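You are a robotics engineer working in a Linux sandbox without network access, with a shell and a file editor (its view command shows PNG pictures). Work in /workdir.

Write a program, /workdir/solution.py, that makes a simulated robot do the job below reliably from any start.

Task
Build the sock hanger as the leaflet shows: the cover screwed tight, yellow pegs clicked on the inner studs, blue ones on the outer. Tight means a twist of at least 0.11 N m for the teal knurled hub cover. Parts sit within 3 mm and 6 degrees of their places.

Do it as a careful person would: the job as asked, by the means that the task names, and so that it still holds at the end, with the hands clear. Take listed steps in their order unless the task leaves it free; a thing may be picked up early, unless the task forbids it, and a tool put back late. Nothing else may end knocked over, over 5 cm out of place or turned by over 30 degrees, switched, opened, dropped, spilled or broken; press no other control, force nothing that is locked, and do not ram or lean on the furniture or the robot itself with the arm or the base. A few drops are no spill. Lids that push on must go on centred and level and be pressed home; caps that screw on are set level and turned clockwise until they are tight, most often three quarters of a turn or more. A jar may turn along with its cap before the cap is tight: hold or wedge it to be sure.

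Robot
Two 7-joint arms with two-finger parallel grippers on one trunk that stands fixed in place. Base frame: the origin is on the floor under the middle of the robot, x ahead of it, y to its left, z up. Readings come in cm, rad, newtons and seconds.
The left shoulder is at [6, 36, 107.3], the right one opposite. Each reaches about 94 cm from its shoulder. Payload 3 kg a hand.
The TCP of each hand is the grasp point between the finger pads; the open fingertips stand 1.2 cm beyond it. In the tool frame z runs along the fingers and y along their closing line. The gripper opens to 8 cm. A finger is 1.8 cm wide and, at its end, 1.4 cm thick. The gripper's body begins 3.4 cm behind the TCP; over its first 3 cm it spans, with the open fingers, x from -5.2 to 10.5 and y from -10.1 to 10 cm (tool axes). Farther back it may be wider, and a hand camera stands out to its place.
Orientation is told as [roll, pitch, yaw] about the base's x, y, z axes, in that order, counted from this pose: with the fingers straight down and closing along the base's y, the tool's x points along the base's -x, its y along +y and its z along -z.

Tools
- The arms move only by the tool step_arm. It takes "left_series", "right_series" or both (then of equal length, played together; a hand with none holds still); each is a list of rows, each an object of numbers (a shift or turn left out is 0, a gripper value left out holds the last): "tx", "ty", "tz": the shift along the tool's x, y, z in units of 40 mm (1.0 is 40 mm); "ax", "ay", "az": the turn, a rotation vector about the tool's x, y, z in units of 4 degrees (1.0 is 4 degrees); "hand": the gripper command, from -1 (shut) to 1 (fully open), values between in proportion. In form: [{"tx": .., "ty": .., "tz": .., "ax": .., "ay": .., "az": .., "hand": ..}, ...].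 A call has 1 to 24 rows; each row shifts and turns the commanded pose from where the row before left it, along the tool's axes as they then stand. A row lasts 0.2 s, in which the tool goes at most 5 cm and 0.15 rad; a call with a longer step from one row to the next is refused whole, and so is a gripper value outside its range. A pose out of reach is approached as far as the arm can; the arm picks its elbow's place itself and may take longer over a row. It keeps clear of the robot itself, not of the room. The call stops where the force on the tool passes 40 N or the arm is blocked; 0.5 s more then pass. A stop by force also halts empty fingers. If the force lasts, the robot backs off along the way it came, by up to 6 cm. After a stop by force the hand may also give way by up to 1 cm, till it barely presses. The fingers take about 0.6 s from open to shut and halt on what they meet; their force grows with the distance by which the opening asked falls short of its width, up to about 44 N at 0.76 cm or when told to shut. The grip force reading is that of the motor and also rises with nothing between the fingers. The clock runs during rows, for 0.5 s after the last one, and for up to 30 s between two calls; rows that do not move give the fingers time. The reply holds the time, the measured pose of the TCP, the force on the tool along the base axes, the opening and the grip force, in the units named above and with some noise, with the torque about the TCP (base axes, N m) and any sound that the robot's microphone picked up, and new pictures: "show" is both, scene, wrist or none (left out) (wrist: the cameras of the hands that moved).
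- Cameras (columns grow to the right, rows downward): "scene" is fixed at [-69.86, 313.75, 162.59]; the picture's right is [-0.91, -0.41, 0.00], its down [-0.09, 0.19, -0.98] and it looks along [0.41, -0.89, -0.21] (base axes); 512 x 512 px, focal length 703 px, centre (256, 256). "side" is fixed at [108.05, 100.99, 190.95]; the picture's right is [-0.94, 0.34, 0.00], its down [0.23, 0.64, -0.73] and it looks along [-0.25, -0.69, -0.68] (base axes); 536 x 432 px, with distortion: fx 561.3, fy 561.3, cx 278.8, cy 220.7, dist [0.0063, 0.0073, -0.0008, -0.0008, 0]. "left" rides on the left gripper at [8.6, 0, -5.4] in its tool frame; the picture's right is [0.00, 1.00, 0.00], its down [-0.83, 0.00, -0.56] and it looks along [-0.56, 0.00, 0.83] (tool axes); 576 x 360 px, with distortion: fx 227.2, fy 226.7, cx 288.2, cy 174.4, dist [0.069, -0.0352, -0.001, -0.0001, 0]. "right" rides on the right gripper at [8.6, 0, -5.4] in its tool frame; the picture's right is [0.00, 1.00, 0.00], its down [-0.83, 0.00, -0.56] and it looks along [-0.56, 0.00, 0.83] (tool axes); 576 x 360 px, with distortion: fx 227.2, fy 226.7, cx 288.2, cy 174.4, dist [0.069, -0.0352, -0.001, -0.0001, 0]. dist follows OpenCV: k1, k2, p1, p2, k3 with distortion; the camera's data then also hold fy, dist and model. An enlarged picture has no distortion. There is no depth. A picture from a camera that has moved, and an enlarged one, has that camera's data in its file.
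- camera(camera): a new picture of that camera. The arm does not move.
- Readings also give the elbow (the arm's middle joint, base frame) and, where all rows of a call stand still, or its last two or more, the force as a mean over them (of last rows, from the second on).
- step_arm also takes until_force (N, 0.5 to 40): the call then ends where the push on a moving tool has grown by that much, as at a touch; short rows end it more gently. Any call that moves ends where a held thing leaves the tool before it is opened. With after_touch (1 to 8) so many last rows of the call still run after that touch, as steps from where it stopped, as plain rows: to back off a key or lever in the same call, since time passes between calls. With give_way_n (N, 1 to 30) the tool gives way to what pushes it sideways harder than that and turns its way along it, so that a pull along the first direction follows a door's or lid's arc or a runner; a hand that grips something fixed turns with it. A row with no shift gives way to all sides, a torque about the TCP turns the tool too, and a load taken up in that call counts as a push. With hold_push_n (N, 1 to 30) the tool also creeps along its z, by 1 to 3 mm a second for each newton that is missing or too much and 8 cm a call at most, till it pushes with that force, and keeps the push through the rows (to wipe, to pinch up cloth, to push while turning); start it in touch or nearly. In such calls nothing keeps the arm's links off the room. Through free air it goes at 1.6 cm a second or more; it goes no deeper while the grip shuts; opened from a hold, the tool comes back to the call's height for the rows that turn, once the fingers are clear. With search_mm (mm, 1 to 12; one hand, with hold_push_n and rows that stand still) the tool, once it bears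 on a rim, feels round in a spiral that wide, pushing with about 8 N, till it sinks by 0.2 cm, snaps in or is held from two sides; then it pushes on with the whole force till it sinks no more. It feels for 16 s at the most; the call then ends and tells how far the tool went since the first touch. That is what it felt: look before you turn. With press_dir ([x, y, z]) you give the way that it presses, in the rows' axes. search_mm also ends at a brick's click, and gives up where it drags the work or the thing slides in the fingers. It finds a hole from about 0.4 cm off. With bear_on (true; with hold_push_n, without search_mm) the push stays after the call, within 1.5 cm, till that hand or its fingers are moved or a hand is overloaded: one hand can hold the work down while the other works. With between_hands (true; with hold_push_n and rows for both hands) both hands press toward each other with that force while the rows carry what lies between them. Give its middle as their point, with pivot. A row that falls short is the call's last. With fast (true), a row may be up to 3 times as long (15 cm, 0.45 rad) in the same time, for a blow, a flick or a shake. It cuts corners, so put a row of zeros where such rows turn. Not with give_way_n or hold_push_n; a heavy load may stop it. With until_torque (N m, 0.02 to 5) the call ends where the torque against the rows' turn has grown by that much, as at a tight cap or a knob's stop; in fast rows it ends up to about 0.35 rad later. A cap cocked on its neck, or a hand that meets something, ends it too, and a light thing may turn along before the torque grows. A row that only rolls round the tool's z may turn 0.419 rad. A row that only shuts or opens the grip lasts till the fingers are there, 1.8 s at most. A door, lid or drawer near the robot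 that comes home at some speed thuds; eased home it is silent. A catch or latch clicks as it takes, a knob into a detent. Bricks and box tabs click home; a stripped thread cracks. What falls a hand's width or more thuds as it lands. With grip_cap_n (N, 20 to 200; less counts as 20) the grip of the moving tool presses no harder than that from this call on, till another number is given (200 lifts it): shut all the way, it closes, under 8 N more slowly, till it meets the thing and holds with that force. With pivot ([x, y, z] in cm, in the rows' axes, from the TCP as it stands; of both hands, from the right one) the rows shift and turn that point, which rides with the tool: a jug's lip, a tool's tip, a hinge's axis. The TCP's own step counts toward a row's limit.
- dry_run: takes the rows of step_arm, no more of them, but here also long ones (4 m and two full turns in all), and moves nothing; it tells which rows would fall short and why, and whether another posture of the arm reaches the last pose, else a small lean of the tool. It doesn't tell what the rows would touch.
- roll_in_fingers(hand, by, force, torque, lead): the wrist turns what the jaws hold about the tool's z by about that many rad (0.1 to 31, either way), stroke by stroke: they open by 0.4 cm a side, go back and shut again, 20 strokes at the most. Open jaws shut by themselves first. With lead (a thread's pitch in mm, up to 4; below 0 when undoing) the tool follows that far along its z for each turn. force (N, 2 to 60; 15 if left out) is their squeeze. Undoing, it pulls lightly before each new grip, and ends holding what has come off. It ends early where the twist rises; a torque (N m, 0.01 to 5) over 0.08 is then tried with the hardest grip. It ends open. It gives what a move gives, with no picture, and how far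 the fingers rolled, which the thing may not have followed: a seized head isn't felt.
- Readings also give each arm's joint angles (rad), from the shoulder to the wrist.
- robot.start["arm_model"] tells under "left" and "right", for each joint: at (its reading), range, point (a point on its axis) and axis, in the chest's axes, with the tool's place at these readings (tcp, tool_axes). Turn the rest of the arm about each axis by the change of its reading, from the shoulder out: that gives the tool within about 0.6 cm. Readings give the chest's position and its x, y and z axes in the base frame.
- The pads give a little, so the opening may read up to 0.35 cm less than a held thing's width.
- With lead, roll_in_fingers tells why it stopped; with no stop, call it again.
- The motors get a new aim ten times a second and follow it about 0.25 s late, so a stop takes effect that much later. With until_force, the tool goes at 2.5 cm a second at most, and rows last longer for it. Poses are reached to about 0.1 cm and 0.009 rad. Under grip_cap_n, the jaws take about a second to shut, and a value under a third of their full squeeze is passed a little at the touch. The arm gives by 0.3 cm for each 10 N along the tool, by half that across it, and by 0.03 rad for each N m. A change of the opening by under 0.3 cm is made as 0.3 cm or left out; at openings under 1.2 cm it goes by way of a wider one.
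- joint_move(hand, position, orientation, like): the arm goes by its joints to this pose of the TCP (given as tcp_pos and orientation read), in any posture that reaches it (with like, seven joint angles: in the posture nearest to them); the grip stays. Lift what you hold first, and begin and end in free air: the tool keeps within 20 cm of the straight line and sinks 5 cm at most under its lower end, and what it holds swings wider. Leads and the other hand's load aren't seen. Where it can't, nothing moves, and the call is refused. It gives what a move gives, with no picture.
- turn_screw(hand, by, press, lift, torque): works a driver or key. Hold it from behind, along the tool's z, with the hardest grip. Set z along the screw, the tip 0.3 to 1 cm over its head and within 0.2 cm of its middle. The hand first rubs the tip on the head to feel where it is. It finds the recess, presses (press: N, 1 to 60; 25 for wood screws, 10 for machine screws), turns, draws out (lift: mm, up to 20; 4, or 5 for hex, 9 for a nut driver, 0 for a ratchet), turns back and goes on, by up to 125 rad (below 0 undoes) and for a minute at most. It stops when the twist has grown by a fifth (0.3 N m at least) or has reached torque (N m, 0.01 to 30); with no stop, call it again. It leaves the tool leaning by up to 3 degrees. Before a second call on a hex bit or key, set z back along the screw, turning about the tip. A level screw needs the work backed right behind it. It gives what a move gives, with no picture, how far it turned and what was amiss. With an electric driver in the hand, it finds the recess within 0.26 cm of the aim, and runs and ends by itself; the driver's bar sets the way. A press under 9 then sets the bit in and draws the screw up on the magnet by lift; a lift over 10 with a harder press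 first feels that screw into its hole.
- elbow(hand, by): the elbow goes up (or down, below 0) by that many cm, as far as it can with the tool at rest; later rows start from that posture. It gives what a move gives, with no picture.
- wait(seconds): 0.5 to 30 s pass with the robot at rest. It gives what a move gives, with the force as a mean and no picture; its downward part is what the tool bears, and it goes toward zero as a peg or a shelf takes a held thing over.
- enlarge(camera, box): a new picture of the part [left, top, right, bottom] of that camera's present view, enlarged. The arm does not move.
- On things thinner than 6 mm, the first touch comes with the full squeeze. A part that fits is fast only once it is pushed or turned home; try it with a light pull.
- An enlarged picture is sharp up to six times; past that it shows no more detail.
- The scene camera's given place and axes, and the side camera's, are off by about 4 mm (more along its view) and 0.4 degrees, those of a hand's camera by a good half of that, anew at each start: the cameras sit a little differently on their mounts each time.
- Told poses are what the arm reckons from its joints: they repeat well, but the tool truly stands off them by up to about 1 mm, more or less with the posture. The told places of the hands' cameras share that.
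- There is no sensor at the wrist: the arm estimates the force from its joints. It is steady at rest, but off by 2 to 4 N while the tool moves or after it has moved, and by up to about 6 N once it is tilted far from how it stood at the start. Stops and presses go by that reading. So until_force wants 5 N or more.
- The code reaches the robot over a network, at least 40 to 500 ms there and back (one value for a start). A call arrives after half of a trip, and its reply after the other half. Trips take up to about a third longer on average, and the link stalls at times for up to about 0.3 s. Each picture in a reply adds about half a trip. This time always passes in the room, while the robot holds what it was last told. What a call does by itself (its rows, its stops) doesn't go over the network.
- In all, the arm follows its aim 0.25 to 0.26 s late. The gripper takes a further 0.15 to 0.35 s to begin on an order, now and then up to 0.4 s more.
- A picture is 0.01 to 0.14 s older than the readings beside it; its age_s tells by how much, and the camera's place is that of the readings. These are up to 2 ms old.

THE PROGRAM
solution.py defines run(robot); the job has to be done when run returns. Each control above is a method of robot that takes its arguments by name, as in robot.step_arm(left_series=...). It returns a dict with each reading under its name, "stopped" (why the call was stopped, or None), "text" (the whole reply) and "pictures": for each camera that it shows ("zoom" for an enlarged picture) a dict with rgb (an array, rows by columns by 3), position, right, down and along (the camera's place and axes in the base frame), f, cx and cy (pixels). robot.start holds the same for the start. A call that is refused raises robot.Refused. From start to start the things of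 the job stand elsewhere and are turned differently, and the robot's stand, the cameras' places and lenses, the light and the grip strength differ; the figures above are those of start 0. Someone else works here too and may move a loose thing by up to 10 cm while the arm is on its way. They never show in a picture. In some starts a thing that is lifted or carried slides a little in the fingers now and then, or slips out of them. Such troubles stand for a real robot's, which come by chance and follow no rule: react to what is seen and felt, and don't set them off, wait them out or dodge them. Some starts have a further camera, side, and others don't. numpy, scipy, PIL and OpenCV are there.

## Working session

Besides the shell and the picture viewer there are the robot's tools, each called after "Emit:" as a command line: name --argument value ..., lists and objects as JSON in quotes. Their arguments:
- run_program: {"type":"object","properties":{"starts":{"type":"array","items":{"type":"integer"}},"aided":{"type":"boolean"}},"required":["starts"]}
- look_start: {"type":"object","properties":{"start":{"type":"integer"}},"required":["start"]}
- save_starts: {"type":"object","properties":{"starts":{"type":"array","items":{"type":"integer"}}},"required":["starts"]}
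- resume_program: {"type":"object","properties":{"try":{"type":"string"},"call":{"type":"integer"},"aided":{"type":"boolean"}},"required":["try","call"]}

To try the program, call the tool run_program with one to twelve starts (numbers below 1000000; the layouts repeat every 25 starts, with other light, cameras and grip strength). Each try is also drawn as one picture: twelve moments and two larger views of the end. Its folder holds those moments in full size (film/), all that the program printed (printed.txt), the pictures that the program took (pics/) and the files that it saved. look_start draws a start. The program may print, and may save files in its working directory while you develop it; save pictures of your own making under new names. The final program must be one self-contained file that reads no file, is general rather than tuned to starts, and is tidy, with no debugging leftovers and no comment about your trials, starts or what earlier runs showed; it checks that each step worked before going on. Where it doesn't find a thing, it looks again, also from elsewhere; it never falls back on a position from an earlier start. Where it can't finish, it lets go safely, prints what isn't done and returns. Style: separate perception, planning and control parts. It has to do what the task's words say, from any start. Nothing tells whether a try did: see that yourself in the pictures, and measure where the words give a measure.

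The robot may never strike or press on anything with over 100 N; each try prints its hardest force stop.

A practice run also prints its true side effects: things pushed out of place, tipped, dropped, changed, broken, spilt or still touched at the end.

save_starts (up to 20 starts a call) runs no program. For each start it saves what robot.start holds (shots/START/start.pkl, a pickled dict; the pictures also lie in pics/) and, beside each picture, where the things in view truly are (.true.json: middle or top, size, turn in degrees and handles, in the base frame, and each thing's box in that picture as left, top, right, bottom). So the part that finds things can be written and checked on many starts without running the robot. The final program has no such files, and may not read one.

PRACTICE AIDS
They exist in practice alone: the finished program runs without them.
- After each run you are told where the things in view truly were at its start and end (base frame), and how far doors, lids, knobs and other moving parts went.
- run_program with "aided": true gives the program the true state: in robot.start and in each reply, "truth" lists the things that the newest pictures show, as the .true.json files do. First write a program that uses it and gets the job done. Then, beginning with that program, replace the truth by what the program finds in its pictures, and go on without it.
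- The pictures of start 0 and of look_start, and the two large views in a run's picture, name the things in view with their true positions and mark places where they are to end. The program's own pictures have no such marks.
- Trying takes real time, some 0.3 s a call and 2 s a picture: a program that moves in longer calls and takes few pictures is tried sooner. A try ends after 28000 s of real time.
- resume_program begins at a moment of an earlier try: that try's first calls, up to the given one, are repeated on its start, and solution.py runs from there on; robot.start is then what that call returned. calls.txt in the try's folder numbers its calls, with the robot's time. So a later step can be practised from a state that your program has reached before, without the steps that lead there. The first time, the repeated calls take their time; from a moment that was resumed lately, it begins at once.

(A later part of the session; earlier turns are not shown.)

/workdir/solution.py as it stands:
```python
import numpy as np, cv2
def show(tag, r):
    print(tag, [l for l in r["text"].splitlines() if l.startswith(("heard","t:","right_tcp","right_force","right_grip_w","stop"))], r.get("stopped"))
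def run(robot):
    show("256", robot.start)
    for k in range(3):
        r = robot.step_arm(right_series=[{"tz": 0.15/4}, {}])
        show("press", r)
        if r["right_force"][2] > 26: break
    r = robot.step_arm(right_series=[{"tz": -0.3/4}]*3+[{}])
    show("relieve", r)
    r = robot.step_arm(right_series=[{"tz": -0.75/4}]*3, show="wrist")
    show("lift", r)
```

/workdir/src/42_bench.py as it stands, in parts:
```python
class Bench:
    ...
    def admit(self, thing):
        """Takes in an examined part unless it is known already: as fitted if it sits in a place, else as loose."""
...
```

```bash
cd /workdir && cat src/*.py > solution.py
cat src/45_plan.py
```

```text
# ============================================================================
# Planning
# ============================================================================

FINGERS_DOWN = np.diag([-1.0, 1.0, -1.0])
CAMERA_IN_TOOL = frame((8.6, 0, -5.4), np.array([[0, 1, 0], [-0.8267, 0, -0.5626], [-0.5626, 0, 0.8267]]).T)
ALL_ROUND = np.radians(np.arange(0, 360, 15))
LEANS, BOTH_WAYS, CROSSWISE = (0.0, 0.2, 0.4, 0.55, 0.7), (0.0, math.pi), (math.pi / 2, -math.pi / 2)
ARM_HOLD, KNOB_HOLD, PEG_HOLD = 3.3, 2.0, 4.7
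SLANT_LIMIT = math.radians(38)
# Pegs are fitted at least this far from the table's edge, so that one that falls stays on the table.
INSET = 7.0
# Pushes for a part that cannot be gripped, the best first: how far, and the fingertips' height over its middle.
SHOVES = ((3.5, -0.15), (2.0, -0.15), (2.0, 0.3), (1.0, -0.15), (1.0, 0.3))


def tool_pose(position, yaw, lean=0.0):
    """Fingers down, the camera on the side opposite to `yaw`; a lean lifts the camera's side."""
    return frame(position, rotation((0, 0, yaw)) @ rotation((0, lean, 0)) @ FINGERS_DOWN)


def tool_angles(pose):
    """The yaw and the lean of a tool pose."""
    yaw = math.atan2(-pose[0, 1], pose[1, 1])
    return yaw, math.atan2(-heading(yaw) @ pose[:2, 2], -pose[2, 2])


def vantage(point, yaw, lean, distance):
    """The tool pose from which the camera looks straight at a point."""
    camera = tool_pose((0, 0, 0), yaw, lean) @ CAMERA_IN_TOOL
    return tool_pose(point - apply(camera, (0, 0, distance)), yaw, lean)


class Reach:
    """Where one arm can put its tool."""

    def __init__(self, shoulder):
        self.shoulder = shoulder
        self.sign = math.copysign(1.0, shoulder[1])

    def bearing(self, position):
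        return math.atan2(position[1] - self.shoulder[1], position[0] - self.shoulder[0])

    def middle_yaw(self, position):
        """The tool's yaw at which the last joint stands in the middle of its range."""
        return self.bearing(position) - 0.785 * self.sign

    def wrist_turn(self, pose):
        return wrap(tool_angles(pose)[0] - self.middle_yaw(pose[:3, 3]))

    def slack(self, pose):
        """How many cm are left before the arm is stretched."""
        flange = pose[:3, 3] - 20.7 * pose[:3, 2] - self.shoulder
        along = flange @ pose[:3, 2]
        return 71.9 - math.hypot(math.sqrt(max(flange @ flange - along ** 2, 0.0)) - 8.8, along)

    def strain(self, pose):
        """A cost that grows toward the arm's limits and is infinite beyond them."""
        slack, turn, (yaw, lean) = self.slack(pose), abs(self.wrist_turn(pose)), tool_angles(pose)
        steepest = 1.4 if abs(wrap(yaw - self.bearing(pose[:3, 3]))) < 1.9 else 0.75
        if slack < 0.9 or turn > 2.72 or not -0.6 < lean < steepest or abs(pose[2, 1]) > 0.4:
            return math.inf
        return 0.4 * max(3.5 - slack, 0) + 6 * max(turn - 2.4, 0) ** 2

    def drawn_in(self, pose, slack=1.5):
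        """The pose, moved toward the shoulder as far as it takes to reach it."""
        toward = self.shoulder[:2] - pose[:2, 3]
        for _ in range(200):
            if self.slack(pose) >= slack:
                break
            pose = shifted(pose, *(0.2 * toward / np.linalg.norm(toward)))
        return pose

    def path(self, start, goal, step):
        """Poses from start to goal, turning the wrist the way that its range allows."""
        (yaw0, lean0), (yaw1, lean1) = tool_angles(start), tool_angles(goal)
        swing = self.middle_yaw(goal[:3, 3]) - self.middle_yaw(start[:3, 3])
        turn = self.wrist_turn(goal) - self.wrist_turn(start) + swing
        rolls = [rotvec(tool_pose(p[:3, 3], *tool_angles(p))[:3, :3].T @ p[:3, :3]) for p in (start, goal)]
        shift = goal[:3, 3] - start[:3, 3]
        angle = math.hypot(turn, lean1 - lean0) + np.linalg.norm(rolls[1] - rolls[0])
        count = max(1, math.ceil(np.linalg.norm(shift) / step), math.ceil(angle / min(0.14, 0.06 * step)))
        slack = min(self.slack(start), self.slack(goal), 1.8) - 0.3
        while True:
            poses = [self.drawn_in(tool_pose(start[:3, 3] + t * shift, yaw0 + t * turn, lean0 + t * (lean1 - lean0))
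                                   @ frame(axes=rotation(rolls[0] + t * (rolls[1] - rolls[0]))), slack)
                     for t in np.arange(1, count + 1) / count]
            if all(gap(a, b)[0] < 4.9 for a, b in zip([start] + poses, poses)):
                return poses
            count += 2


class Terrain:
    """The heights of the table and of some things on it, each widened by a margin."""

    def __init__(self, bench, things, margin):
        pieces = []
        for thing in things:
            if thing.upright:
                solids = [apply(thing.pose, piece) for piece in thing.shape.pieces]
                pieces += [(points[:, 2].max(), points) for points in solids]
                continue
            for points in (apply(thing.pose, skin) for skin in thing.shape.skins):
                levels = np.linspace(points[:, 2].min(), points[:, 2].max(), 6)
                pieces += [(high, points[points[:, 2] >= low]) for low, high in zip(levels, levels[1:])]
        heights = np.zeros(MAP_SIZE, np.float32)
        for top, points in sorted(pieces, key=lambda piece: piece[0]):
            map_paint(heights, hull_of(points), float(top - bench.table))
        self.table = bench.table
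        self.heights = cv2.dilate(np.maximum(heights, bench.backdrop), map_disc(2 * margin + 0.1))

    def clearance(self, points):
        return float((points[:, 2] - self.table - map_value(self.heights, points)).min())

    def admits(self, tool, opening):
        """Whether the gripper has room at this pose."""
        return self.clearance(apply(tool, gripper_cloud(opening))) > 0.1

    def bare(self, points):
        return not map_value(self.heights, points).any()

    def elbow_room(self):
        """A map of the distance to the nearest thing."""
        return MAP_CELL * cv2.distanceTransform((self.heights == 0).astype(np.uint8), cv2.DIST_L2, 5)


class Grip:
    """A way to hold a part: the tool's pose in the part's frame, the jaws' opening before and their width on it.

    `release` is the pose in which the part is let go, seen from the one in which it comes to rest;
    `play` is how far the jaws' width may differ while they still hold the part.
    """

    def __init__(self, pose, opening, width, cost=0.0, release=np.eye(4), play=0.3):
        self.pose, self.opening, self.width, self.cost = pose, opening, width, cost
        self.release, self.play = release, play

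    def at_start(self, thing):
        return thing.squared @ self.pose

    def at_goal(self, goal):
        return goal @ self.release @ self.pose


def tip_height(lean):
    """How far the TCP stands above the lowest corner of the fingertips."""
    return FINGERTIP * math.cos(lean) + FINGER_HALF * abs(math.sin(lean))


def by_corner(point, yaw, lean, side):
    """The tool's pose that puts a corner of the fingertips at a point: the camera's side (1) or the other (-1)."""
    return tool_pose(point - apply(tool_pose((0, 0, 0), yaw, lean), (side * FINGER_HALF, 0, FINGERTIP)), yaw, lean)


def side_grip(along=ARM_HOLD, yaw=0.0, lean=0.0, cost=0.0):
    return Grip(tool_pose((along, 0, 0.55 + tip_height(lean)), yaw, lean), 2.4, 1.33, cost)


def stud_grip(yaw, lean):
    corner = np.append(0.45 * heading(yaw) + (STUDS["yellow"], 0), ARM_SIDE + 0.12)
    return Grip(by_corner(corner, yaw, lean, -1), 2.2, 0.5, 3 + 6 * lean)


def righting_grip(side):
    """The inner stud of an arm that lies on its side; let go nearly upright, the arm tips onto its foot."""
    corner, edge = np.array([STUDS["yellow"], -0.15 * side, ARM_SIDE + 0.12]), frame((0, -0.68 * side, 0))
    release = edge @ roll_frame(0.45 * side) @ inverse(edge)
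    return Grip(by_corner(corner, side * math.pi / 2, 1.42, -1), 2.2, 0.5, 2, release)


def raising_grip(yaw, lean):
    """The head of a lying peg, taken so that the tool stays over the table when the peg is stood up."""
    corner = np.append(-0.37 * heading(yaw), 5.05)
    return Grip(by_corner(corner, yaw, lean, 1), *((2.8, 1.6) if abs(math.sin(yaw)) > 0.5 else (2.5, 1.2)), 2 * lean)


def lying_grips(spine, quarter, place, yaws, opening, width, cost):
    """Grips from above on a long part that is rolled by so many quarter turns; `place` is seen from its middle."""
    for yaw, lean, lift in itertools.product(yaws, LEANS, (0.0, 0.25, 0.45)):
        tool = tool_pose((*place, tip_height(lean) - 0.35 + lift), yaw, lean)
        pose = spine @ roll_frame(quarter * math.pi / 2) @ tool
        yield Grip(pose, opening, width, cost + 5 * lean + 10 * lift, play=0.6)


def knob_grip(yaw, lean=0.0):
    return Grip(tool_pose((0, 0, KNOB_HOLD + 0.5 * abs(lean)), yaw, lean), 4.6, 3.08, 8 * abs(lean))


def post_grip(yaw, lean):
    return Grip(tool_pose((0, 0, 1.75 + tip_height(lean)), yaw, lean), 2.6, 0.72, 8 * lean)


def other_arm_grips():
    """Grips on an arm that is only to be moved: anywhere by its sides, by a stud, or as it lies on its side."""
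    for along, yaw, lean in itertools.product((ARM_MIDDLE, 3.3, 8.6, 1.0, 11.0), BOTH_WAYS, LEANS):
        yield side_grip(along, yaw, lean, abs(along - ARM_MIDDLE) / 4 + 5 * lean)
    for yaw, lean in itertools.product(ALL_ROUND, np.arange(0.1, 0.75, 0.07)):
        yield stud_grip(yaw, lean)
    for quarter, along in itertools.product((1, 3), (-2.3, 1.6, 3.6, -4.8)):
        yield from lying_grips(ARM_SPINE, quarter, (along, 0), BOTH_WAYS, 2.4, 1.25, abs(along) / 4)


def other_peg_grips():
    """Grips on a peg that is only to be moved: by its head, also off centre, or, as it lies, anywhere along it."""
    for yaw, lean, aside in itertools.product(BOTH_WAYS + CROSSWISE, LEANS, (0.0, 0.5, -0.5, 0.9, -0.9)):
        width, place = 1.14 if yaw in BOTH_WAYS else 1.6, np.append(aside * heading(yaw), PEG_HOLD + 0.4)
        yield Grip(tool_pose(place, yaw, lean), width + 1.0, width, 2 + 8 * lean + 4 * abs(aside))
    places = ((1.2, 1.6, 0), (2.3, 1.6, 1), (0.2, 1.6, 1.5), (-1.6, 1.95, 2), (-2.9, 1.6, 1))
    for quarter, (along, width, cost) in itertools.product(range(4), places):
        width = 1.2 if quarter % 2 else width
        yield from lying_grips(PEG_SPINE, quarter, (along, 0), BOTH_WAYS, width + 1.2, width, cost)
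    for quarter, across in itertools.product(range(4), (0, 0.45, -0.45)):
        yield from lying_grips(PEG_SPINE, quarter, (0, across), CROSSWISE, 7.8, PEG_TOP - 0.05, 2 + abs(across))


# The grips by which a part is fitted, set upright, or just carried.
PEG_GRIPS = [Grip(tool_pose((0, 0, PEG_HOLD), yaw, lean), 2.7, 1.65, 8 * abs(lean))
             for yaw in CROSSWISE for lean in np.arange(-0.3, 0.51, 0.05)]
PEG_GRIPS += [Grip(tool_pose((0, 0, PEG_HOLD), yaw), 2.3, 1.14, 2.0) for yaw in BOTH_WAYS]
RAISING_GRIPS = [raising_grip(yaw, lean) for yaw in BOTH_WAYS + CROSSWISE for lean in (1.2, 1.3)]
FIT_GRIPS = {"arm": [side_grip()], "cover": [knob_grip(yaw) for yaw in ALL_ROUND], **dict.fromkeys(STUDS, PEG_GRIPS)}
UPENDING_GRIPS = {"arm": [righting_grip(side) for side in (1, -1)], **dict.fromkeys(STUDS, RAISING_GRIPS)}
CARRY_GRIPS = {
    "hub": [post_grip(yaw, lean) for yaw in ALL_ROUND for lean in (0.0, 0.1, 0.2, 0.3, 0.4)],
    "cover": [knob_grip(yaw, lean) for yaw in ALL_ROUND for lean in (0.0, 0.15, 0.3, 0.45)],
    "arm": [*UPENDING_GRIPS["arm"], *other_arm_grips()],
    **dict.fromkeys(STUDS, [*PEG_GRIPS, *RAISING_GRIPS, *other_peg_grips()]),
}
# The knob of the screwed-on cover, held so that the gripper's body lies between two spokes and
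# the camera rides above the pegs.
HANGER_GRIPS = [Grip(tool_pose((0, 0, ARM_SIDE + 2.2), k * math.pi / 3, 0.13), 4.6, 3.08) for k in range(SPOKES)]
# The flat faces of an arm's outer peg; the gripper leans away from the hub.
STRAIGHTENING_GRIP = Grip(tool_pose((0, 0, 3.7), math.pi, -0.3), 4.2, 1.14)


class Transfer:
    """A plan: this hand takes that thing by this grip and brings it to the goal."""

    def __init__(self, cost, hand, thing, grip, goal, spoke):
        self.cost, self.hand, self.thing, self.grip, self.goal, self.spoke = cost, hand, thing, grip, goal, spoke


def approaches(hands, thing, grips, terrain):
    """The hands and grips that can take a thing from above, each with the tool's pose."""
    for hand, grip in itertools.product(hands, grips):
        tool = grip.at_start(thing)
        if tool[2, 2] < -0.7 and hand.reach.strain(tool) < math.inf and terrain.admits(tool, grip.opening):
            yield hand, grip, tool


def plan_transfer(hands, thing, grips, goals, at_start, at_goal):
    """The cheapest way to bring a thing to one of the goals, given as (pose, cost, spoke); None if there is none."""
    options = []
    for hand, grip, start in approaches(hands, thing, grips, at_start):
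        turn = hand.reach.wrist_turn(start)
        cost = grip.cost + hand.misgivings[grip] + hand.reach.strain(start)
        cost += 0.1 * abs(turn - hand.reach.wrist_turn(hand.pose))
        for goal, extra, spoke in goals:
            end = grip.at_goal(goal)
            total = cost + extra + hand.reach.strain(end)
            if total < math.inf:
                total += 0.15 * abs(hand.reach.wrist_turn(end) - turn)
                options.append(Transfer(total, hand, thing, grip, goal, spoke))
    for option in sorted(options, key=lambda option: option.cost):
        if at_goal.admits(option.grip.at_goal(option.goal), option.grip.opening):
            return option
    return None


def cheapest(plans):
    return min(filter(None, plans), key=lambda plan: plan.cost, default=None)


def plan_fitting(bench, hand, thing):
    """How to bring a loose part to a vacant place of the hanger, or None."""
    if bench.astray(thing):
        return None
    goals = []
    around = Terrain(bench, bench.others(thing), 0.6)
    for spoke in bench.vacant(thing.kind):
        seat = bench.seat(thing.kind, spoke)
        if thing.kind == "cover":
            goals += [(seat @ flat_frame(0, 0, 0, yaw), 0.0, spoke) for yaw in ALL_ROUND[::3]]
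        elif thing.kind == "arm" and around.bare(apply(seat, ARM.cloud)):
            goals.append((seat, 0.05 * thing.distance_to(bench.hub.middle), spoke))
        elif thing.kind in STUDS and bench.inset(seat) > INSET and around.bare(apply(seat, ring(0.8, 0))):
            goals += [(seat @ flat_frame(0, 0, 0, yaw), 0.0, spoke) for yaw in BOTH_WAYS]
    at_start = Terrain(bench, bench.things(thing), 0.2)
    at_goal = at_start if thing.kind in STUDS else around
    return plan_transfer([hand], thing, FIT_GRIPS[thing.kind], goals, at_start, at_goal)


def lies(thing):
    """The ways to put a thing down, each with the grips that are to take it next: upright, or else as it lies."""
    yield frame(-apply(inverse(thing.pose), thing.middle) * (1, 1, 0)), FIT_GRIPS[thing.kind]
    if thing.kind in SPINES and thing.squared[2, 2] < 0.5:
        own = SPINES[thing.kind][0]
        spine = thing.squared @ own
        pose = roll_frame(math.atan2(spine[2, 1], spine[2, 2])) @ inverse(own)
        yield shifted(pose, z=-apply(pose, thing.shape.corners)[:, 2].min()), UPENDING_GRIPS[thing.kind]


def free_spots(bench, thing, lie, hand, grips):
    """Places, as goals, where a thing is out of the way and the hand can take it again by one of these grips."""
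    around = Terrain(bench, bench.things(thing), 1.0)
    shunned = [(pose[:3, 3], STAR_RADIUS + 2.5) for pose in (bench.site, bench.hub.pose)]
    shunned += [(other.middle, 16.0) for other in bench.strays() + bench.hunches if other is not thing]
    centres, radii = np.array([centre[:2] for centre, _ in shunned]), np.array([radius for _, radius in shunned])
    places = [(0.1 * math.dist(place, thing.middle[:2]) + 0.5 * max(10 - depth_in(bench.top, place), 0), place)
              for place in grid(np.arange(56.0, 84.0, 3.0), np.arange(-54.0, 55.0, 3.0))]
    for cost, place in sorted(places, key=lambda item: item[0]):
        for yaw in ALL_ROUND[::24 if thing.kind == "cover" else 3]:
            there = Thing(thing.kind, flat_frame(*place, bench.table, yaw) @ lie)
            points = footprint([there])
            if ((np.linalg.norm(points[:, None, :2] - centres, axis=2) > radii).all() and around.bare(points)
                    and min(depth_in(bench.top, point) for point in hull_of(points)) > 2.5
                    and any(hand.reach.strain(tool) < 0.3 for _, _, tool in approaches([hand], there, grips, around))):
                yield there.pose, cost, None


def plan_aside(bench, hands, fitter, thing, grips):
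    """How to lay a loose thing where it is out of the way and the fitting hand can take it; None if there is no way."""
    terrain = Terrain(bench, bench.things(thing), 0.2)
    if any(approaches(hands, thing, grips, terrain)):
        for lie, next_grips in lies(thing):
            nearest = list(itertools.islice(free_spots(bench, thing, lie, fitter, next_grips), 200))
            plan = plan_transfer(hands, thing, grips, nearest, terrain, terrain)
            if plan:
                return plan
    return None


def hindrances(bench, hands, thing):
    """The fewest things that have to give way before a part can be taken; the hub stands for the whole hanger.

    If no grip will do at all, they are the loose things around it, so that it can be pushed elsewhere.
    """
    movable = {other: Terrain(bench, [other], 0.2) for other in bench.loose
               if other is not thing and math.dist(other.middle, thing.middle) < 22}
    movable[bench.hub] = Terrain(bench, bench.hanger(), 0.2)
    fixed = Terrain(bench, filter(None, [bench.board]), 0.2)
    options = [[other for other, terrain in movable.items() if not terrain.admits(tool, grip.opening)]
               for _, grip, tool in approaches(hands, thing, CARRY_GRIPS[thing.kind], fixed)]
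    around = sorted((other for other in bench.loose if 0 < math.dist(other.middle, thing.middle) < 11),
                    key=lambda other: math.dist(other.middle, thing.middle))
    return min(options, key=lambda option: len(option) + 1.5 * (bench.hub in option), default=around)


def plan_shove(bench, hands, thing):
    """How to push an arm or a peg toward free room, but not out of reach: (hand, start, end), or None."""
    full, rest = Terrain(bench, bench.things(), 0.2), Terrain(bench, bench.things(thing), 0.2)
    room, (own, half) = rest.elbow_room(), SPINES[thing.kind]
    points = apply(thing.pose @ own, grid((0, -0.85 * half, 0.85 * half), [0], [0]))

    def drawback(angle):
        return 0.5 * math.cos(angle) - min(map_value(room, thing.middle[:2] + 4 * heading(angle)), 5)

    for (stroke, height), angle in itertools.product(SHOVES, sorted(ALL_ROUND, key=drawback)):
        way = np.append(heading(angle), 0)
        before, after = (max(hand.reach.slack(tool_pose(place, 0)) for hand in hands)
                         for place in (thing.middle, thing.middle + stroke * way))
        if (after < min(before, 2) or depth_in(bench.top, thing.middle + stroke * way) < 3
                or rest.clearance(footprint([thing]) + stroke * way) < -0.9):
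            continue
        for point, lean, yaw, hand in itertools.product(points, LEANS, ALL_ROUND, hands):
            tools = [tool_pose(point + (tip_height(lean) + height) * UP + along * way, yaw, lean)
                     for along in np.linspace(-2.8, stroke - 1.6, 4)]
            if (all(hand.reach.strain(tool) < math.inf and rest.admits(tool, 0.0) for tool in tools)
                    and full.admits(tools[0], 0.0)):
                return hand, tools[0], tools[-1]
    return None


def site_cost(bench, left, right, pose, room):
    """How ill a pose of the hub suits the work that is left; `room` maps the distance to what must stay."""
    centre = pose[:3, 3]
    spare, inside = map_value(room, centre) - STAR_RADIUS, depth_in(bench.top, centre)
    if spare < 0.7 or inside < 9:
        return math.inf
    knob = tool_pose(centre + (ARM_SIDE + KNOB_HOLD) * UP, right.middle_yaw(centre))
    cost = 2 * max(2.5 - spare, 0) + 0.5 * max(STAR_RADIUS - 1 - inside, 0) + 3 * right.strain(knob)
    cost += sum(left.strain(pose @ spoke_frame(k) @ FIT_GRIPS["arm"][0].pose) for k in bench.vacant("arm"))
    return cost


def standing_room(bench):
    """The distance to the things that are not to be moved out of the way."""
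    return Terrain(bench, filter(None, [bench.board]), 0).elbow_room()


def hanger_points(bench, pose):
    """Points all over the hanger if its hub were at this pose."""
    return apply(pose @ inverse(bench.hub.pose), footprint(bench.hanger()))


def plan_site(bench, left, right):
    """The pose of the hub at which both hands can work on the hanger and it has room to turn, or None."""
    room = standing_room(bench)
    around = Terrain(bench, bench.others(), 1.0)
    now = bench.hub.pose
    sites = []
    for x, y in itertools.product(np.arange(60.0, 73.0), np.arange(-8.0, 20.0)):
        crowd = sum(np.clip(STAR_RADIUS + 1 - thing.distance_to((x, y)), 0, 12) * (0.04 if thing.kind == "arm" else 0.2)
                    for thing in bench.loose)
        poses = [flat_frame(x, y, now[2, 3], yaw) for yaw in np.radians(np.arange(0, 60, 3))]
        costs = [site_cost(bench, left, right, pose, room) for pose in poses]
        if min(costs) < math.inf:
            sites.append((min(costs) + crowd + 0.02 * math.dist((x, y), now[:2, 3]), poses[int(np.argmin(costs))]))
    options = []
    for cost, site in sorted(sites, key=lambda site: site[0])[:30]:
        for k in range(SPOKES):
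            pose = site @ flat_frame(0, 0, 0, k * math.pi / 3)
            points = hanger_points(bench, pose)
            overhang = max(-min(depth_in(bench.top, p) for p in hull_of(points)), 0)
            turn = abs(wrap(yaw_of(pose) - yaw_of(now)))
            options.append((cost + site_cost(bench, left, right, pose, room) + 0.3 * turn + 0.2 * overhang
                            + 3 * (not around.bare(points)), pose))
    cost, pose = min(options, key=lambda option: option[0], default=(math.inf, None))
    return pose if cost < math.inf else None


def obstacles(bench, goal):
    """The loose things that lie where the hanger is to go, or on its way if it has loose arms and must stay low."""
    now = bench.hub.pose
    turn, shift = wrap(yaw_of(goal) - yaw_of(now)), goal[:3, 3] - now[:3, 3]
    shares = np.linspace(0, 1, 25) if bench.filled and bench.vacant("cover") else [1.0]
    poses = [shifted(now @ flat_frame(0, 0, 0, t * turn), *(t * shift)) for t in shares]
    points = np.vstack([hanger_points(bench, pose) for pose in poses])
    return [thing for thing in bench.loose if not Terrain(bench, [thing], 0.8).bare(points)]


def plan_carrying(bench, hands, goals):
    """How to bring the hub, with all that is on it, to one of the goals; None if there is no way."""
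    terrain = Terrain(bench, bench.others(), 0.4)
    grips = CARRY_GRIPS["hub"] if bench.vacant("cover") else HANGER_GRIPS
    return plan_transfer(hands, bench.hub, grips, goals, terrain, terrain)


def plan_shelters(bench, thing):
    """Poses of the hub, as goals, at which the hanger leaves room to take a part."""
    room, now = Terrain(bench, bench.others(), 0).elbow_room(), bench.hub.pose
    return [(flat_frame(*place, now[2, 3], yaw_of(now)), 0.1 * math.dist(place, now[:2, 3]), None)
            for place in grid(np.arange(60.0, 77.0, 2.0), np.arange(-10.0, 42.0, 2.0))
            if map_value(room, place) > STAR_RADIUS + 1.3 and depth_in(bench.top, place) > 13
            and thing.distance_to(place) > STAR_RADIUS + 8]


def turned_poses(bench):
    """Other poses of the hub on its site at which the hanger lies clear of everything else."""
    around, yaw = Terrain(bench, bench.others(), 0.6), yaw_of(bench.hub.pose)
    poses = [flat_frame(*bench.site[:2, 3], bench.table, yaw + angle) for angle in np.radians(np.arange(15, 350, 10))]
    return [pose for pose in poses if around.bare(hanger_points(bench, pose))]


def plan_turn(bench, hand, kind):
    """The pose to which to turn the hanger so that many vacant studs of a kind come within reach, or None."""
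    def easy(seat):
        tools = [seat @ tool_pose((0, 0, PEG_HOLD), yaw) for yaw in CROSSWISE]
        return bench.inset(seat) > INSET + 1 and min(map(hand.reach.strain, tools)) < 0.3

    def merit(pose):
        counts = {colour: sum(easy(pose @ seat_frame(colour, k)) for k in bench.vacant(colour)) for colour in STUDS}
        return 10 * counts[kind] + sum(counts.values()) - 0.2 * gap(bench.hub.pose, pose)[1]

    for pose in sorted(turned_poses(bench), key=merit, reverse=True):
        turned = copy.copy(bench)
        turned.hub = Thing("hub", pose)
        plan = cheapest(plan_fitting(turned, hand, thing) for thing in bench.supply(kind))
        if plan and hand.reach.strain(plan.grip.at_goal(plan.goal)) < 0.6 and bench.inset(plan.goal) > INSET + 1:
            return pose
    return None


def slant(hub, spoke):
    """By what angle a spoke points ahead or back; two hands have room beside each other only where this is small."""
    return abs(wrap(yaw_of(hub @ spoke_frame(spoke)) + math.pi / 2, math.pi))


def plan_sideways(bench, spokes):
    """Poses of the hub, as goals, at which as many of these spokes as possible point to the sides."""
    slants = [(pose, [slant(pose, spoke) for spoke in spokes]) for pose in turned_poses(bench)]
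    return [(pose, 3 * np.minimum(angles, SLANT_LIMIT).sum(), None)
            for pose, angles in slants if min(angles) < SLANT_LIMIT - 0.1]


def plan_straightening(bench, hands, spoke):
    """How the hand on an arm's side brings the outer peg in line with the channel, or None."""
    peg, terrain = Thing("blue", bench.seat("blue", spoke)), Terrain(bench, bench.others(), 0.2)
    hand = max(hands, key=lambda hand: hand.reach.sign * peg.pose[1, 0])
    if slant(bench.hub.pose, spoke) > SLANT_LIMIT:
        return None
    goal = bench.hub.pose @ seat_frame("blue", spoke)
    return plan_transfer([hand], peg, [STRAIGHTENING_GRIP], [(goal, 0.0, spoke)], terrain, terrain)


def plan_view(bench, reach, pose, opening):
    """A pose for a picture, drawn in and raised as far as it has to be."""
    terrain = Terrain(bench, bench.things(), 1.2)
    pose = reach.drawn_in(pose)
    return reach.drawn_in(shifted(pose, z=max(0.5 - terrain.clearance(apply(pose, gripper_cloud(opening))), 0)))


def plan_route(reach, start, goal, points, terrain):
    """Waypoints up, across and down that keep the tool's points above the terrain."""
    straight = [start] + reach.path(start, goal, 1.2)
    level = max(pose[2, 3] + 0.9 - terrain.clearance(apply(pose, points)) for pose in straight)
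    route = [shifted(pose, z=level - pose[2, 3]) for pose in (start, goal) if level > pose[2, 3] + 0.05]
    return route + [goal]
```

```bash
cd /workdir && cat src/25_parts.py src/35_fit.py; cat dev/dbg.py dev/slip.py
```

```text
# Dimensions of the parts. Each part's origin is at its underside: the hub's and the cover's on
# their axis (the hub's x along the spoke that lies 30 degrees clockwise of the hook), an arm's
# under its hole with x along it, a peg's in its socket with x across its wide side.
SPOKES = 6
HUB_RADIUS, PIN_CIRCLE, PIN_TOP, POST_TOP = 4.97, 3.1, 1.27, 2.8
HOOK_LINE = apply(flat_frame(0, 0, 0.415, math.pi / 6), [(4.9, 0, 0), (8.29, 0, 0)] + [
    (11.2 + 2.38 * math.cos(a), 2.38 * math.sin(a), 0) for a in np.linspace(-2.26, 1.47, 8)])
HOOK_POINTS = np.vstack([np.linspace(a, b, 2 + int(2 * math.dist(a, b)))[1:] for a, b in zip(HOOK_LINE, HOOK_LINE[1:])])
ARM_ROOT, ARM_MIDDLE, ARM_END, ARM_SIDE = -0.9, 5.9, 12.7, 1.4
STUDS = {"yellow": 5.7, "blue": 11.5}
COVER_RADIUS, COVER_TOP, THREAD_START, THREAD_TURNS = 4.19, 2.1, 2.0, 3
PEG_TOP = 6.4
BOARD_HALF, BOARD_TOP = (9.97, 7.97), 0.8
BOARD_PINS = [np.array([x, y, BOARD_TOP]) for x in (-7.5, -2.5, 2.5, 7.5) for y in (-5.5, 0.0, 5.5)]
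STAR_RADIUS = PIN_CIRCLE + ARM_END


def spoke_frame(index):
    """The place of an arm in the hub's frame."""
    return flat_frame(0, 0, 0, index * 2 * math.pi / SPOKES) @ frame((PIN_CIRCLE, 0, 0))


def seat_frame(kind, spoke, skew=0.0):
    """The place of a part in the hub's frame; `skew` is how far its arm is turned in its channel."""
    if kind == "cover":
        return frame((0, 0, ARM_SIDE))
    arm = spoke_frame(spoke) @ flat_frame(0, 0, 0, skew)
    return arm @ frame((STUDS[kind], 0, ARM_SIDE)) if kind in STUDS else arm


def disc_pieces():
    wedge = [(x, y, z) for x, y in ((1.72, 0), (4.585, 1.745), (4.945, 0), (4.585, -1.745)) for z in (0.1, 0.89)]
    return [lathe([(HUB_RADIUS, 0), (HUB_RADIUS, 0.34)], sides=32)] + [
        apply(flat_frame(0, 0, 0, (k + 0.5) * math.pi / 3), wedge) for k in range(SPOKES)]


def post_pieces():
    pin = lathe([(0.36, 0.1), (0.36, 1.19), (0.28, PIN_TOP)], sides=16)
    post = lathe([(0.4, 0.5), (0.4, POST_TOP - 0.11), (0.3, POST_TOP - 0.02)], sides=16)
    return [lathe([(1.19, 0.1), (1.19, 1.26)], sides=24), post] + [apply(spoke_frame(k), pin) for k in range(SPOKES)]


def hook_pieces():
    return [rod(a, b, 0.36) for a, b in zip(HOOK_LINE, HOOK_LINE[1:])]


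def arm_pieces():
    pieces = [box(ARM_ROOT, 2.11, -0.7, 0.7, 0.4, ARM_SIDE), box(2.11, ARM_END - 0.03, -0.68, 0.68, 0.08, 1.35)]
    return pieces + [lathe([(0.3, 1.0), (0.3, 2.21), (0.22, 2.29)], (x, 0), 16) for x in STUDS.values()]


def cover_pieces():
    return [lathe([(COVER_RADIUS, 0), (COVER_RADIUS, 0.27)], sides=40),
            lathe([(1.59, 0.1), (1.59, COVER_TOP - 0.17), (1.45, COVER_TOP - 0.04)], sides=32)]


def peg_pieces():
    jaw = [[(0.74, 1.44), (1.045, 1.44), (0.72, 3.53), (0.257, 3.53)],
           [(0.257, 3.53), (0.72, 3.53), (0.785, 4.9), (0.76, 5.0), (0.305, 5.0), (0.02, 4.55)],
           [(0.305, 5.0), (0.76, 5.0), (0.39, PEG_TOP - 0.02), (0.02, 6.08), (0.02, 5.43)]]
    spring = lathe([(0.41, -0.645), (0.41, 0.645)])[:, [0, 2, 1]] + (0, 0, 3.61)
    socket = lathe([(0.65, 0), (0.65, 1.21), (0.24, 1.4)], sides=24)
    stem = lathe([(0.24, 1.39), (0.24, 3.3)], sides=12)
    return [socket, stem, spring] + [slab(outline, 0.59) * (side, 1, 1) for outline in jaw for side in (1, -1)]


HUB = Shape(disc_pieces() + post_pieces(), bulk=hook_pieces())
HUB_OUTLINE = Shape(disc_pieces() + hook_pieces())
ARM = Shape(arm_pieces(), marks=[ring(0.4, ARM_SIDE)])
COVER = Shape(cover_pieces())
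PEG = Shape(peg_pieces())
BOARD = Shape([box(-BOARD_HALF[0], BOARD_HALF[0], -BOARD_HALF[1], BOARD_HALF[1], 0, BOARD_TOP)],
              bulk=[lathe([(0.25, 0), (0.25, 0.8)], sides=8) + pin for pin in BOARD_PINS])
SHAPES = {"hub": HUB, "arm": ARM, "cover": COVER, "yellow": PEG, "blue": PEG, "board": BOARD}
COLOURS = {"hub": "teal", "arm": "pale", "cover": "teal", "yellow": "yellow", "blue": "blue", "board": "wood"}

# The spine of a long part: a frame at its middle with x along it and z up when it lies flat, and its half length.
ARM_SPINE = frame((ARM_MIDDLE, 0, 0.73))
PEG_SPINE = frame((0, 0, PEG_TOP / 2), np.array([[0, 1, 0], [0, 0, 1], [1, 0, 0]]))
SPINES = {"arm": (ARM_SPINE, ARM_END - ARM_MIDDLE), **dict.fromkeys(STUDS, (PEG_SPINE, PEG_TOP / 2))}


class Thing:
    """A part at a place."""

    def __init__(self, kind, pose):
        self.kind, self.shape, self.pose = kind, SHAPES[kind], pose

    @property
    def corners(self):
        return apply(self.pose, self.shape.corners)

    @property
    def outline(self):
        return hull_of(apply(self.pose, np.vstack(self.shape.pieces)))

    @property
    def middle(self):
        return apply(self.pose, (self.shape.corners.min(0) + self.shape.corners.max(0)) / 2)

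    @property
    def upright(self):
        return self.pose[2, 2] > 0.997

    @property
    def squared(self):
        """The pose that it takes between level jaws, which roll a lying arm or peg onto its nearest face."""
        if self.upright or self.kind not in SPINES or self.kind in STUDS and abs(self.pose[2, 2]) > 0.7:
            return self.pose
        own = SPINES[self.kind][0]
        spine = self.pose @ own
        return spine @ roll_frame(-wrap(math.atan2(spine[2, 1], spine[2, 2]), math.pi / 2)) @ inverse(own)

    def distance_to(self, point):
        return -depth_in(self.outline, point)


def placed(things):
    return [(thing.shape, thing.pose) for thing in things]


def footprint(things):
    return np.vstack([apply(thing.pose, thing.shape.cloud) for thing in things])


# The gripper, in its tool frame.
FINGERTIP, FINGER_HALF, FINGER_THICKNESS = 1.2, 0.9, 1.4
CAMERA_HOUSING = box(2.3, 10.5, -2.2, 2.2, -9, -4.1)
WRIST = lathe([(5.2, -22), (5.2, -10)])


def gripper_pieces(opening):
    pieces = [box(-2.3, 2.3, -10.2, 10.2, -10, -3.4), box(-5.2, -2.3, -1.8, 1.8, -8, -3.6)]
    for side in (1, -1):
        inner = opening / 2
        pad = box(-FINGER_HALF, FINGER_HALF, inner, inner + FINGER_THICKNESS, -0.6, FINGERTIP)
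        stem = np.vstack([box(-0.95, 0.95, inner + 0.6, inner + 1.45, -0.7, -0.6),
                          box(-1.1, 1.1, inner + 1.0, inner + 2.65, -3.4, -2.2)])
        pieces += [pad * (1, side, 1), stem * (1, side, 1)]
    return pieces


@functools.lru_cache(maxsize=None)
def gripper_cloud(opening):
    return np.vstack([cloud(gripper_pieces(opening) + [CAMERA_HOUSING], 0.7), cloud([WRIST], 1.0)])


class Fit:
    """A fitted pose; `support` is the share of the part's visible edges that the picture confirms."""

    def __init__(self, pose, support, count):
        self.pose, self.support, self.count = pose, support, count


ON_TABLE = (2.0, 2.0, 0.03, 0.0, 0.0, 0.3)
ROUND = (2.0, 2.0, 0.03, 0.0, 0.0, 0.0)
STAGES = (0.3, 0.2, 0.12, 0.07, 0.04, 0.03)


def match_edges(shape, pose, view, reach, blockers=()):
    """Own-frame edge points with their pixels, normals, offsets to the image edges and weights."""
    points, tangents = shape.trace(view, pose, blockers, spacing=4.0)[2:]
    if len(points) == 0:
        return None
    pixels, across, along = edge_normals(view, pose, points, tangents)
    reach = max(reach * view.scale(apply(pose, points.mean(0))), 1.6)
    offset, strength = find_edges(view, pixels, across, along, reach)
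    return points, pixels, across, offset, np.clip((strength - 1.5) / 6, 0, 1), reach


def robust_step(slopes, offsets, weights, widths, drift, sigma):
    """The parameter step that best explains the offsets, under a Gaussian prior."""
    step = np.zeros(len(sigma))
    for _ in range(5):
        weight = weights / (1 + ((offsets - slopes @ step) / widths) ** 2) ** 2 / (20 + 10 * widths ** 2)
        step = np.linalg.solve(slopes.T @ (slopes * weight[:, None]) + np.diag(sigma ** -2.0),
                               slopes.T @ (weight * offsets) - drift / sigma ** 2)
    return step


def fit_pose(shape, start, views, sigma=ON_TABLE, stages=STAGES, blockers=(), basis=np.eye(4)):
    """Refines a pose on image edges; sigma is the freedom along and about the axes of a basis in the part's frame."""
    sigma = np.array(sigma, float)
    free = np.flatnonzero(sigma)
    twist = np.zeros(6)

    def moved(change):
        return start @ basis @ twist_frame(change) @ inverse(basis)

    for reach in stages:
        rows = []
        for view in views:
            found = match_edges(shape, moved(twist), view, reach, blockers)
            if found:
                points, pixels, across, offset, weight, width = found
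                slopes = [((view.project(apply(moved(twist + 1e-4 * np.eye(6)[k]), points)) - pixels) * across).sum(1)
                          for k in free]
                rows.append((np.array(slopes).T / 1e-4, offset, weight, np.full(len(offset), 0.5 * width)))
        if not rows:
            return Fit(start, 0.0, 0)
        twist[free] += robust_step(*map(np.concatenate, zip(*rows)), twist[free], sigma[free])
    return rate_pose(shape, moved(twist), views, blockers)


def rate_pose(shape, pose, views, blockers=()):
    hits = []
    for view in views:
        found = match_edges(shape, pose, view, 0.12, blockers)
        if found:
            hits.append(found[4] * (np.abs(found[3]) < max(0.4 * found[5], 1.0)))
    hits = np.concatenate(hits) if hits else np.zeros(0)
    return Fit(pose, float(hits.mean()) if len(hits) else 0.0, len(hits))


def edge_scores(shape, start, view, changes, step, blockers):
    """How well the picture's edges bear out the part at each of some small changes of its pose."""
    points, tangents = shape.trace(view, start, blockers, spacing=6.0)[2:]
    if len(points) < 10:
        return np.zeros(len(changes))
    pick = np.linspace(0, len(points) - 1, min(len(points), 300)).astype(int)
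    points, tangents = points[pick], tangents[pick]
    across = edge_normals(view, start, points, tangents)[1].astype(np.float32)
    blur = max(0.5 * step * view.scale(apply(start, points.mean(0))), 0.7)
    image = cv2.GaussianBlur(even_tones(view.light), (0, 0), blur)
    slope_u, slope_v = (cv2.Sobel(image, cv2.CV_32F, a, b) * (blur / 8) for a, b in ((1, 0), (0, 1)))
    scores = []
    for poses in np.array_split(start @ changes, 1 + len(changes) // 500):
        pixels = view.project(points @ poses[:, :3, :3].transpose(0, 2, 1) + poses[:, None, :3, 3])
        du, dv = view.sample(pixels, slope_u), view.sample(pixels, slope_v)
        square = np.linalg.norm(du * across[:, :1] + dv * across[:, 1:], axis=2)
        skew = np.linalg.norm(du * across[:, 1:] - dv * across[:, :1], axis=2)
        scores.append((np.maximum(square - skew, 0) / (square + 10)).mean(1))
    return np.concatenate(scores)


def search_pose(shape, start, views, spans, step, blockers=(), basis=np.eye(4), lever=5.0):
    """The best pose on a grid round the start; spans are half widths along and about the axes of the basis."""
    twists = grid(*(np.linspace(-span, span, 2 * math.ceil(span * (1 if k < 3 else lever) / step) + 1)
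                    for k, span in enumerate(spans)))
    changes = basis @ np.array([twist_frame(twist) for twist in twists]) @ inverse(basis)
    scores = sum(edge_scores(shape, start, view, changes, step, blockers) for view in views)
    return start @ changes[(scores - 1e-6 * np.abs(twists).sum(1)).argmax()]


def fit_mount(shape, poses, views, mount):
    """The camera's error on its mount, and the part's pose, from several views of one resting part."""
    count = len(views)
    sigma = np.array([0.3] * 3 + [0.004] * 3 + [3.0, 3.0, 3.0, 0.5] + [0.03] * (3 * count))
    start = poses[0]
    state = np.concatenate([mount, np.zeros(4 + 3 * count)])

    def arrange(values, k):
        views[k].remount(values[:6])
        return shifted(start @ flat_frame(*values[6:10]), *values[10 + 3 * k:13 + 3 * k])

    for stage, reach in enumerate((0.06, 0.08, 0.06, 0.04, 0.03, 0.03)):
        rows = []
        for k, view in enumerate(views):
            pose = arrange(state, k)
            points, pixels, across, offset, weight, width = match_edges(shape, pose if stage else poses[k], view, reach)
            target = pixels + offset[:, None] * across
            pixels = view.project(apply(pose, points))
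            slopes = []
            for nudge in 1e-4 * np.eye(len(state)):
                nudged = apply(arrange(state + nudge, k), points)
                slopes.append(((view.project(nudged) - pixels) * across).sum(1) / 1e-4)
            rows.append((np.array(slopes).T, ((target - pixels) * across).sum(1), weight,
                         np.full(len(offset), 0.5 * width if stage else 15.0)))
        state += robust_step(*map(np.concatenate, zip(*rows)), state, sigma)
    for view in views:
        view.remount(state[:6])
    return state[:6], start @ flat_frame(*state[6:10])



# ---- dev logging ----
import time as _time, traceback as _tb
np.set_printoptions(precision=2,suppress=True,linewidth=200)
def xyyaw(p): return np.array([*p[:3,3],np.degrees(yaw_of(p))])
def tw(p): return np.concatenate([p[:3,3],np.degrees(rotvec(p[:3,:3]))])
_KNOWN=('t:','left_','right_','chest','left joints','right joints')
def extra(r): return ' | '.join(l for l in r['text'].split('\n') if not l.startswith(_KNOWN+('stops so far',)))
_log=open('log.txt','w'); _print=print; _S={'n':0,'t':0,'rig':None}
def log(*a): _print(*a,file=_log,flush=True)
def print(*a): log('!!',_S['n'],_S['t'],*a)
_names={id(HUB):'hub',id(ARM):'arm',id(COVER):'cover',id(PEG):'peg',id(HUB_OUTLINE):'outline',id(BOARD):'board'}
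def dump(view,items,tag='',blockers=()):
    sc=1.5
    im=cv2.resize(view.rgb[...,::-1],None,fx=sc,fy=sc,interpolation=cv2.INTER_CUBIC)
    for sh,pose in items:
        p=sh.trace(view,pose,blockers,spacing=5)[2]
        for u in view.project(apply(pose,p)):
            cv2.circle(im,tuple(((u+0.5)*sc*8-4).round().astype(int)),7,(0,0,255),-1,cv2.LINE_AA,3)
    cv2.imwrite('ov%04d_%s.jpg'%(_S['n'],tag),im)
_call=Rig.call
def _logged_call(self,name,**a):
    r=_call(self,name,**a); _S['n']+=1; _S['t']=r.get('t'); _S['rig']=self
    if name not in ('camera','enlarge'):
        for h in self.hands:
            if f'{h.side}_series' in a or a.get('hand')==h.side:
                log(f"    {_S['n']} t={r['t']} {h.side[0]}{len(a.get(h.side+'_series',[]))} p={h.position} a={np.array(tool_angles(h.pose))} F={np.array(h.read('force'))} Mz={h.read('moment')[2]} w={h.width} j={np.array(h.read('joint angles')).round(1)}",extra(r))
    return r
Rig.call=_logged_call
_sfit=Sighting.fit
def _logged_fit(self,shape,pose,view,basis,blockers=()):
    f=_sfit(self,shape,pose,view,basis,blockers); held=self is HELD
    log(f"  FIT {_S['n']} {'held' if held else 'rest'} {_names[id(shape)]} s={f.support:.2f} n={f.count} at={xyyaw(f.pose)} d={tw(inverse(pose@basis)@f.pose@basis)}")
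    if f.support<0.72 or (held and (shape is not PEG or gap(pose,f.pose)[0]>0.2)): dump(view,[(shape,f.pose)],_names[id(shape)],blockers)
    return f
Sighting.fit=_logged_fit
def _wrap(cls,name,after=None):
    f=getattr(cls,name)
    def g(self,*a,**k):
        log(f"> {name} {_S['n']} t={_S['t']}",*[x if isinstance(x,(str,int,float,tuple)) else getattr(x,'side',getattr(x,'kind','')) for x in a])
        r=f(self,*a,**k)
        if after: after(self,r,*a)
        return r
    setattr(cls,name,g)
def desc(t):
    return f"{t.kind[0]}{np.array([*t.middle[:2],math.degrees(yaw_of(t.pose))]).round(1)}"+('' if t.upright else f"(z{t.middle[2]:.1f} up{t.pose[2,:3].round(2)})")
def _stock(self,r,*a):
    b=self.bench; log('  STOCK table',round(b.table,2),'hub',xyyaw(b.hub.pose),'board',b.board and xyyaw(b.board.pose),'edge',b.top[:,0].min().round(1),'backdrop',MAP_POINTS[b.backdrop>0][:,0].min() if b.backdrop.any() else None,'filled',len(b.filled))
    log('    loose',' '.join(map(desc,b.loose))); log('    hunches',' '.join(map(desc,b.hunches)))
_wrap(Handler,'take_stock',_stock)
_wrap(Handler,'calibrate',lambda s,r,h:log('  MOUNT',h.side,(h.mount*[1,1,1,100,100,100]).round(3).tolist(),'bias',h.bias,'hub',xyyaw(s.bench.hub.pose)))
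_wrap(Handler,'take',lambda s,r,*a:log('  TOOK',r.thing.kind,r.hand.side,'spoke',r.spoke,'grip',np.array([*r.grip.pose[:3,3],*tool_angles(r.grip.pose),r.grip.width]),'tool',np.array(tool_angles(r.hand.pose)),'goal',xyyaw(r.goal),'up',r.goal[2,2].round(2),'cost',round(r.cost,2)) if r else log('  NOPLAN'))
for _n in ('set_aside','put_down','examine','unload','set_down','carry_hanger','shove'): _wrap(Handler,_n)
for _n in ('site_hub','fit_arm','fit_cover','tighten','straighten','fit_peg','set_upright','inspect','recover','finish','fetch','make_room'): _wrap(Assembly,_n)
_wrap(Assembly,'turn_cover')
_cs=Assembly.check_seat
def _logged_seat(self,thing,view):
    try: p=_cs(self,thing,view)
    except Mishap: dump(view,[(thing.shape,thing.pose)],'seat'); raise
    log(f"  SEAT {_S['n']} {thing.kind}",tw(inverse(thing.pose)@p)); return p
Assembly.check_seat=_logged_seat
_fp=fit_pose; _last=[]
def fit_pose(*a,**k):
    f=_fp(*a,**k); _last.append(f); del _last[:-8]; return f
_rc=Bench.read_cover
def _logged_cover(self,view):
    c=_rc(self,view); f=_last[-1]; log(f"  COVER {_S['n']} s={f.support:.2f}",f.pose[:3,3],'h',round(f.pose[2,3]-self.hub.pose[2,3],3))
    if f.support<0.65: dump(view,[(COVER,f.pose)],'cover')
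    return c
Bench.read_cover=_logged_cover
_fh=find_hook
def find_hook(view,hub):
    r=_fh(view,hub); log('  HOOK',round(float(r[1]),2)); return r
_rh=Bench.read_hanger
def _logged_hanger(self,view):
    r=_rh(self,view); log(f"  HANGER {_S['n']} hub",xyyaw(self.hub.pose),'skews',np.degrees(self.skews).round(1),'s',np.array([f.support for f in _last[-6:]]))
    if not r or not _S.get('hanger'): _S['hanger']=1; dump(view,[(HUB_OUTLINE,self.hub.pose)]+placed(self.fitted()),'hanger')
    return r
Bench.read_hanger=_logged_hanger
_sf=Scan.fit
def _logged_scan(self):
    f=_sf(self); t=Thing(self.hunch.kind,f.pose); log(f"  SCAN {_S['n']} s={f.support:.2f} n={f.count}",desc(self.hunch),'->',desc(t),'low',round(t.corners[:,2].min()-self.table,2))
    for k,v in enumerate(self.views): dump(v,[(t.shape,t.pose)],f'scan{k}',self.blockers)
    import pickle
    with open(f"scan{_S['n']:04d}.pkl",'wb') as o:
        pickle.dump(dict(hunch=(self.hunch.kind,self.hunch.pose),known=[(k.kind,k.pose) for k in self.known],table=self.table,n=_S['n'],
                         views=[dict(rgb=cv2.imencode('.png',v.rgb)[1].tobytes(),pose=v.pose.tolist(),f=float(v.focal[0]),c=(v.centre+0.5).tolist(),tool=v.tool.tolist()) for v in self.views]),o)
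    return f
Scan.fit=_logged_scan
def _pack(v):
    return dict(rgb=cv2.imencode('.png',v.rgb)[1].tobytes(),pose=v.pose.tolist(),f=v.focal.tolist(),c=(v.centre+0.5).tolist(),dist=None if v.dist is None else v.dist.tolist(),tool=v.tool.tolist())
def _state(b):
    L=lambda ts:[(t.kind,t.pose.tolist()) for t in ts]
    return dict(table=b.table,hub=b.hub and b.hub.pose.tolist(),board=b.board and b.board.pose.tolist(),site=None if b.site is None else b.site.tolist(),loose=L(b.loose),hunches=L(b.hunches),filled=sorted(b.filled),skews=list(b.skews),doubts=[list(d) for d in b.doubts],
                top=None if b.top is None else b.top.tolist(),backdrop=None if b.backdrop is None else cv2.imencode('.png',np.uint8(b.backdrop*8))[1].tobytes())
def _save(name,d):
    import pickle
    with open(f"{name}{_S['n']:04d}.pkl",'wb') as o: pickle.dump(d,o)
_read=Bench.read
def _logged_read(self,survey,untouched):
    _save('survey',dict(views=[_pack(v) for v in survey.views],bench=_state(self),untouched=untouched))
    r=_read(self,survey,untouched); log('  READ',len(survey.views),r); return r
Bench.read=_logged_read
_fetch=Assembly.fetch
def _logged_fetch(self,things):
    _save('bench',_state(self.bench)); return _fetch(self,things)
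Assembly.fetch=_logged_fetch
_run=run
def run(robot):
    try: _run(robot)
    except Exception: log(_tb.format_exc()); raise
def truth_line(tr):
    hub=[t for t in tr if 'hanger hub' in t['name']]
    if not hub: return ''
    h=hub[0]; out=[]
    for t in tr:
        if 'arm' in t['name'] and 'hanger' in t['name'] and math.dist(t['centre'][:2],h['centre'][:2])<15:
            out.append((round((t['yaw']-h['yaw']-60)%360),(t['yaw']-h['yaw']+30)%60-30))
    return f"hub {h['centre']} {h['yaw']} arms "+' '.join(f'{a}:{b:+.1f}' for a,b in sorted(out))
_call2=Rig.call
def _truth_call(self,name,**a):
    r=_call2(self,name,**a)
    if name in ('camera','enlarge') and r.get('truth'):
        import json
        with open('truth.jsonl','a') as f: f.write(json.dumps({'n':_S['n'],'truth':r['truth']})+'\n')
        s=truth_line(r['truth'])
        if s: log('  TRUTH',_S['n'],s)
    return r
Rig.call=_truth_call

# ---- practice-only drop injector ----
import random as _random
_rng=_random.Random()
DROP={'arm':0.0,'cover':0.0,'yellow':0.0,'blue':0.0}; _D={'armed':False,'left':99,'seeded':False}
_travel=Handler.travel
def _drop_travel(self,hand,goal,opening=None):
    if not _D['seeded']:
        _D['seeded']=True; _rng.seed(int(hand.lens['rgb'].sum()))
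    _D['armed']=bool(hand.load) and _D['left']>0 and _rng.random()<DROP.get(hand.load.thing.kind,0) and hand
    try: return _travel(self,hand,goal,opening)
    finally: _D['armed']=False
Handler.travel=_drop_travel
_step=Hand.step
def _drop_step(self,rows,**o):
    if _D['armed'] is self and len(rows)>4:
        _D['armed']=False; _D['left']-=1
        k=_rng.randrange(1,len(rows)-2); rows=[dict(r) for r in rows[:k+3]]
        rows[k]['hand']=2*(self.width+1.2)/8-1
        _step(self,rows,**o); log('  DROP',_S['n'],self.load.thing.kind,'row',k,self.position)
        _step(self,[{'hand':-1}]); self.rig.reading['stopped']='dropped'
        return False
    return _step(self,rows,**o)
Hand.step=_drop_step
```

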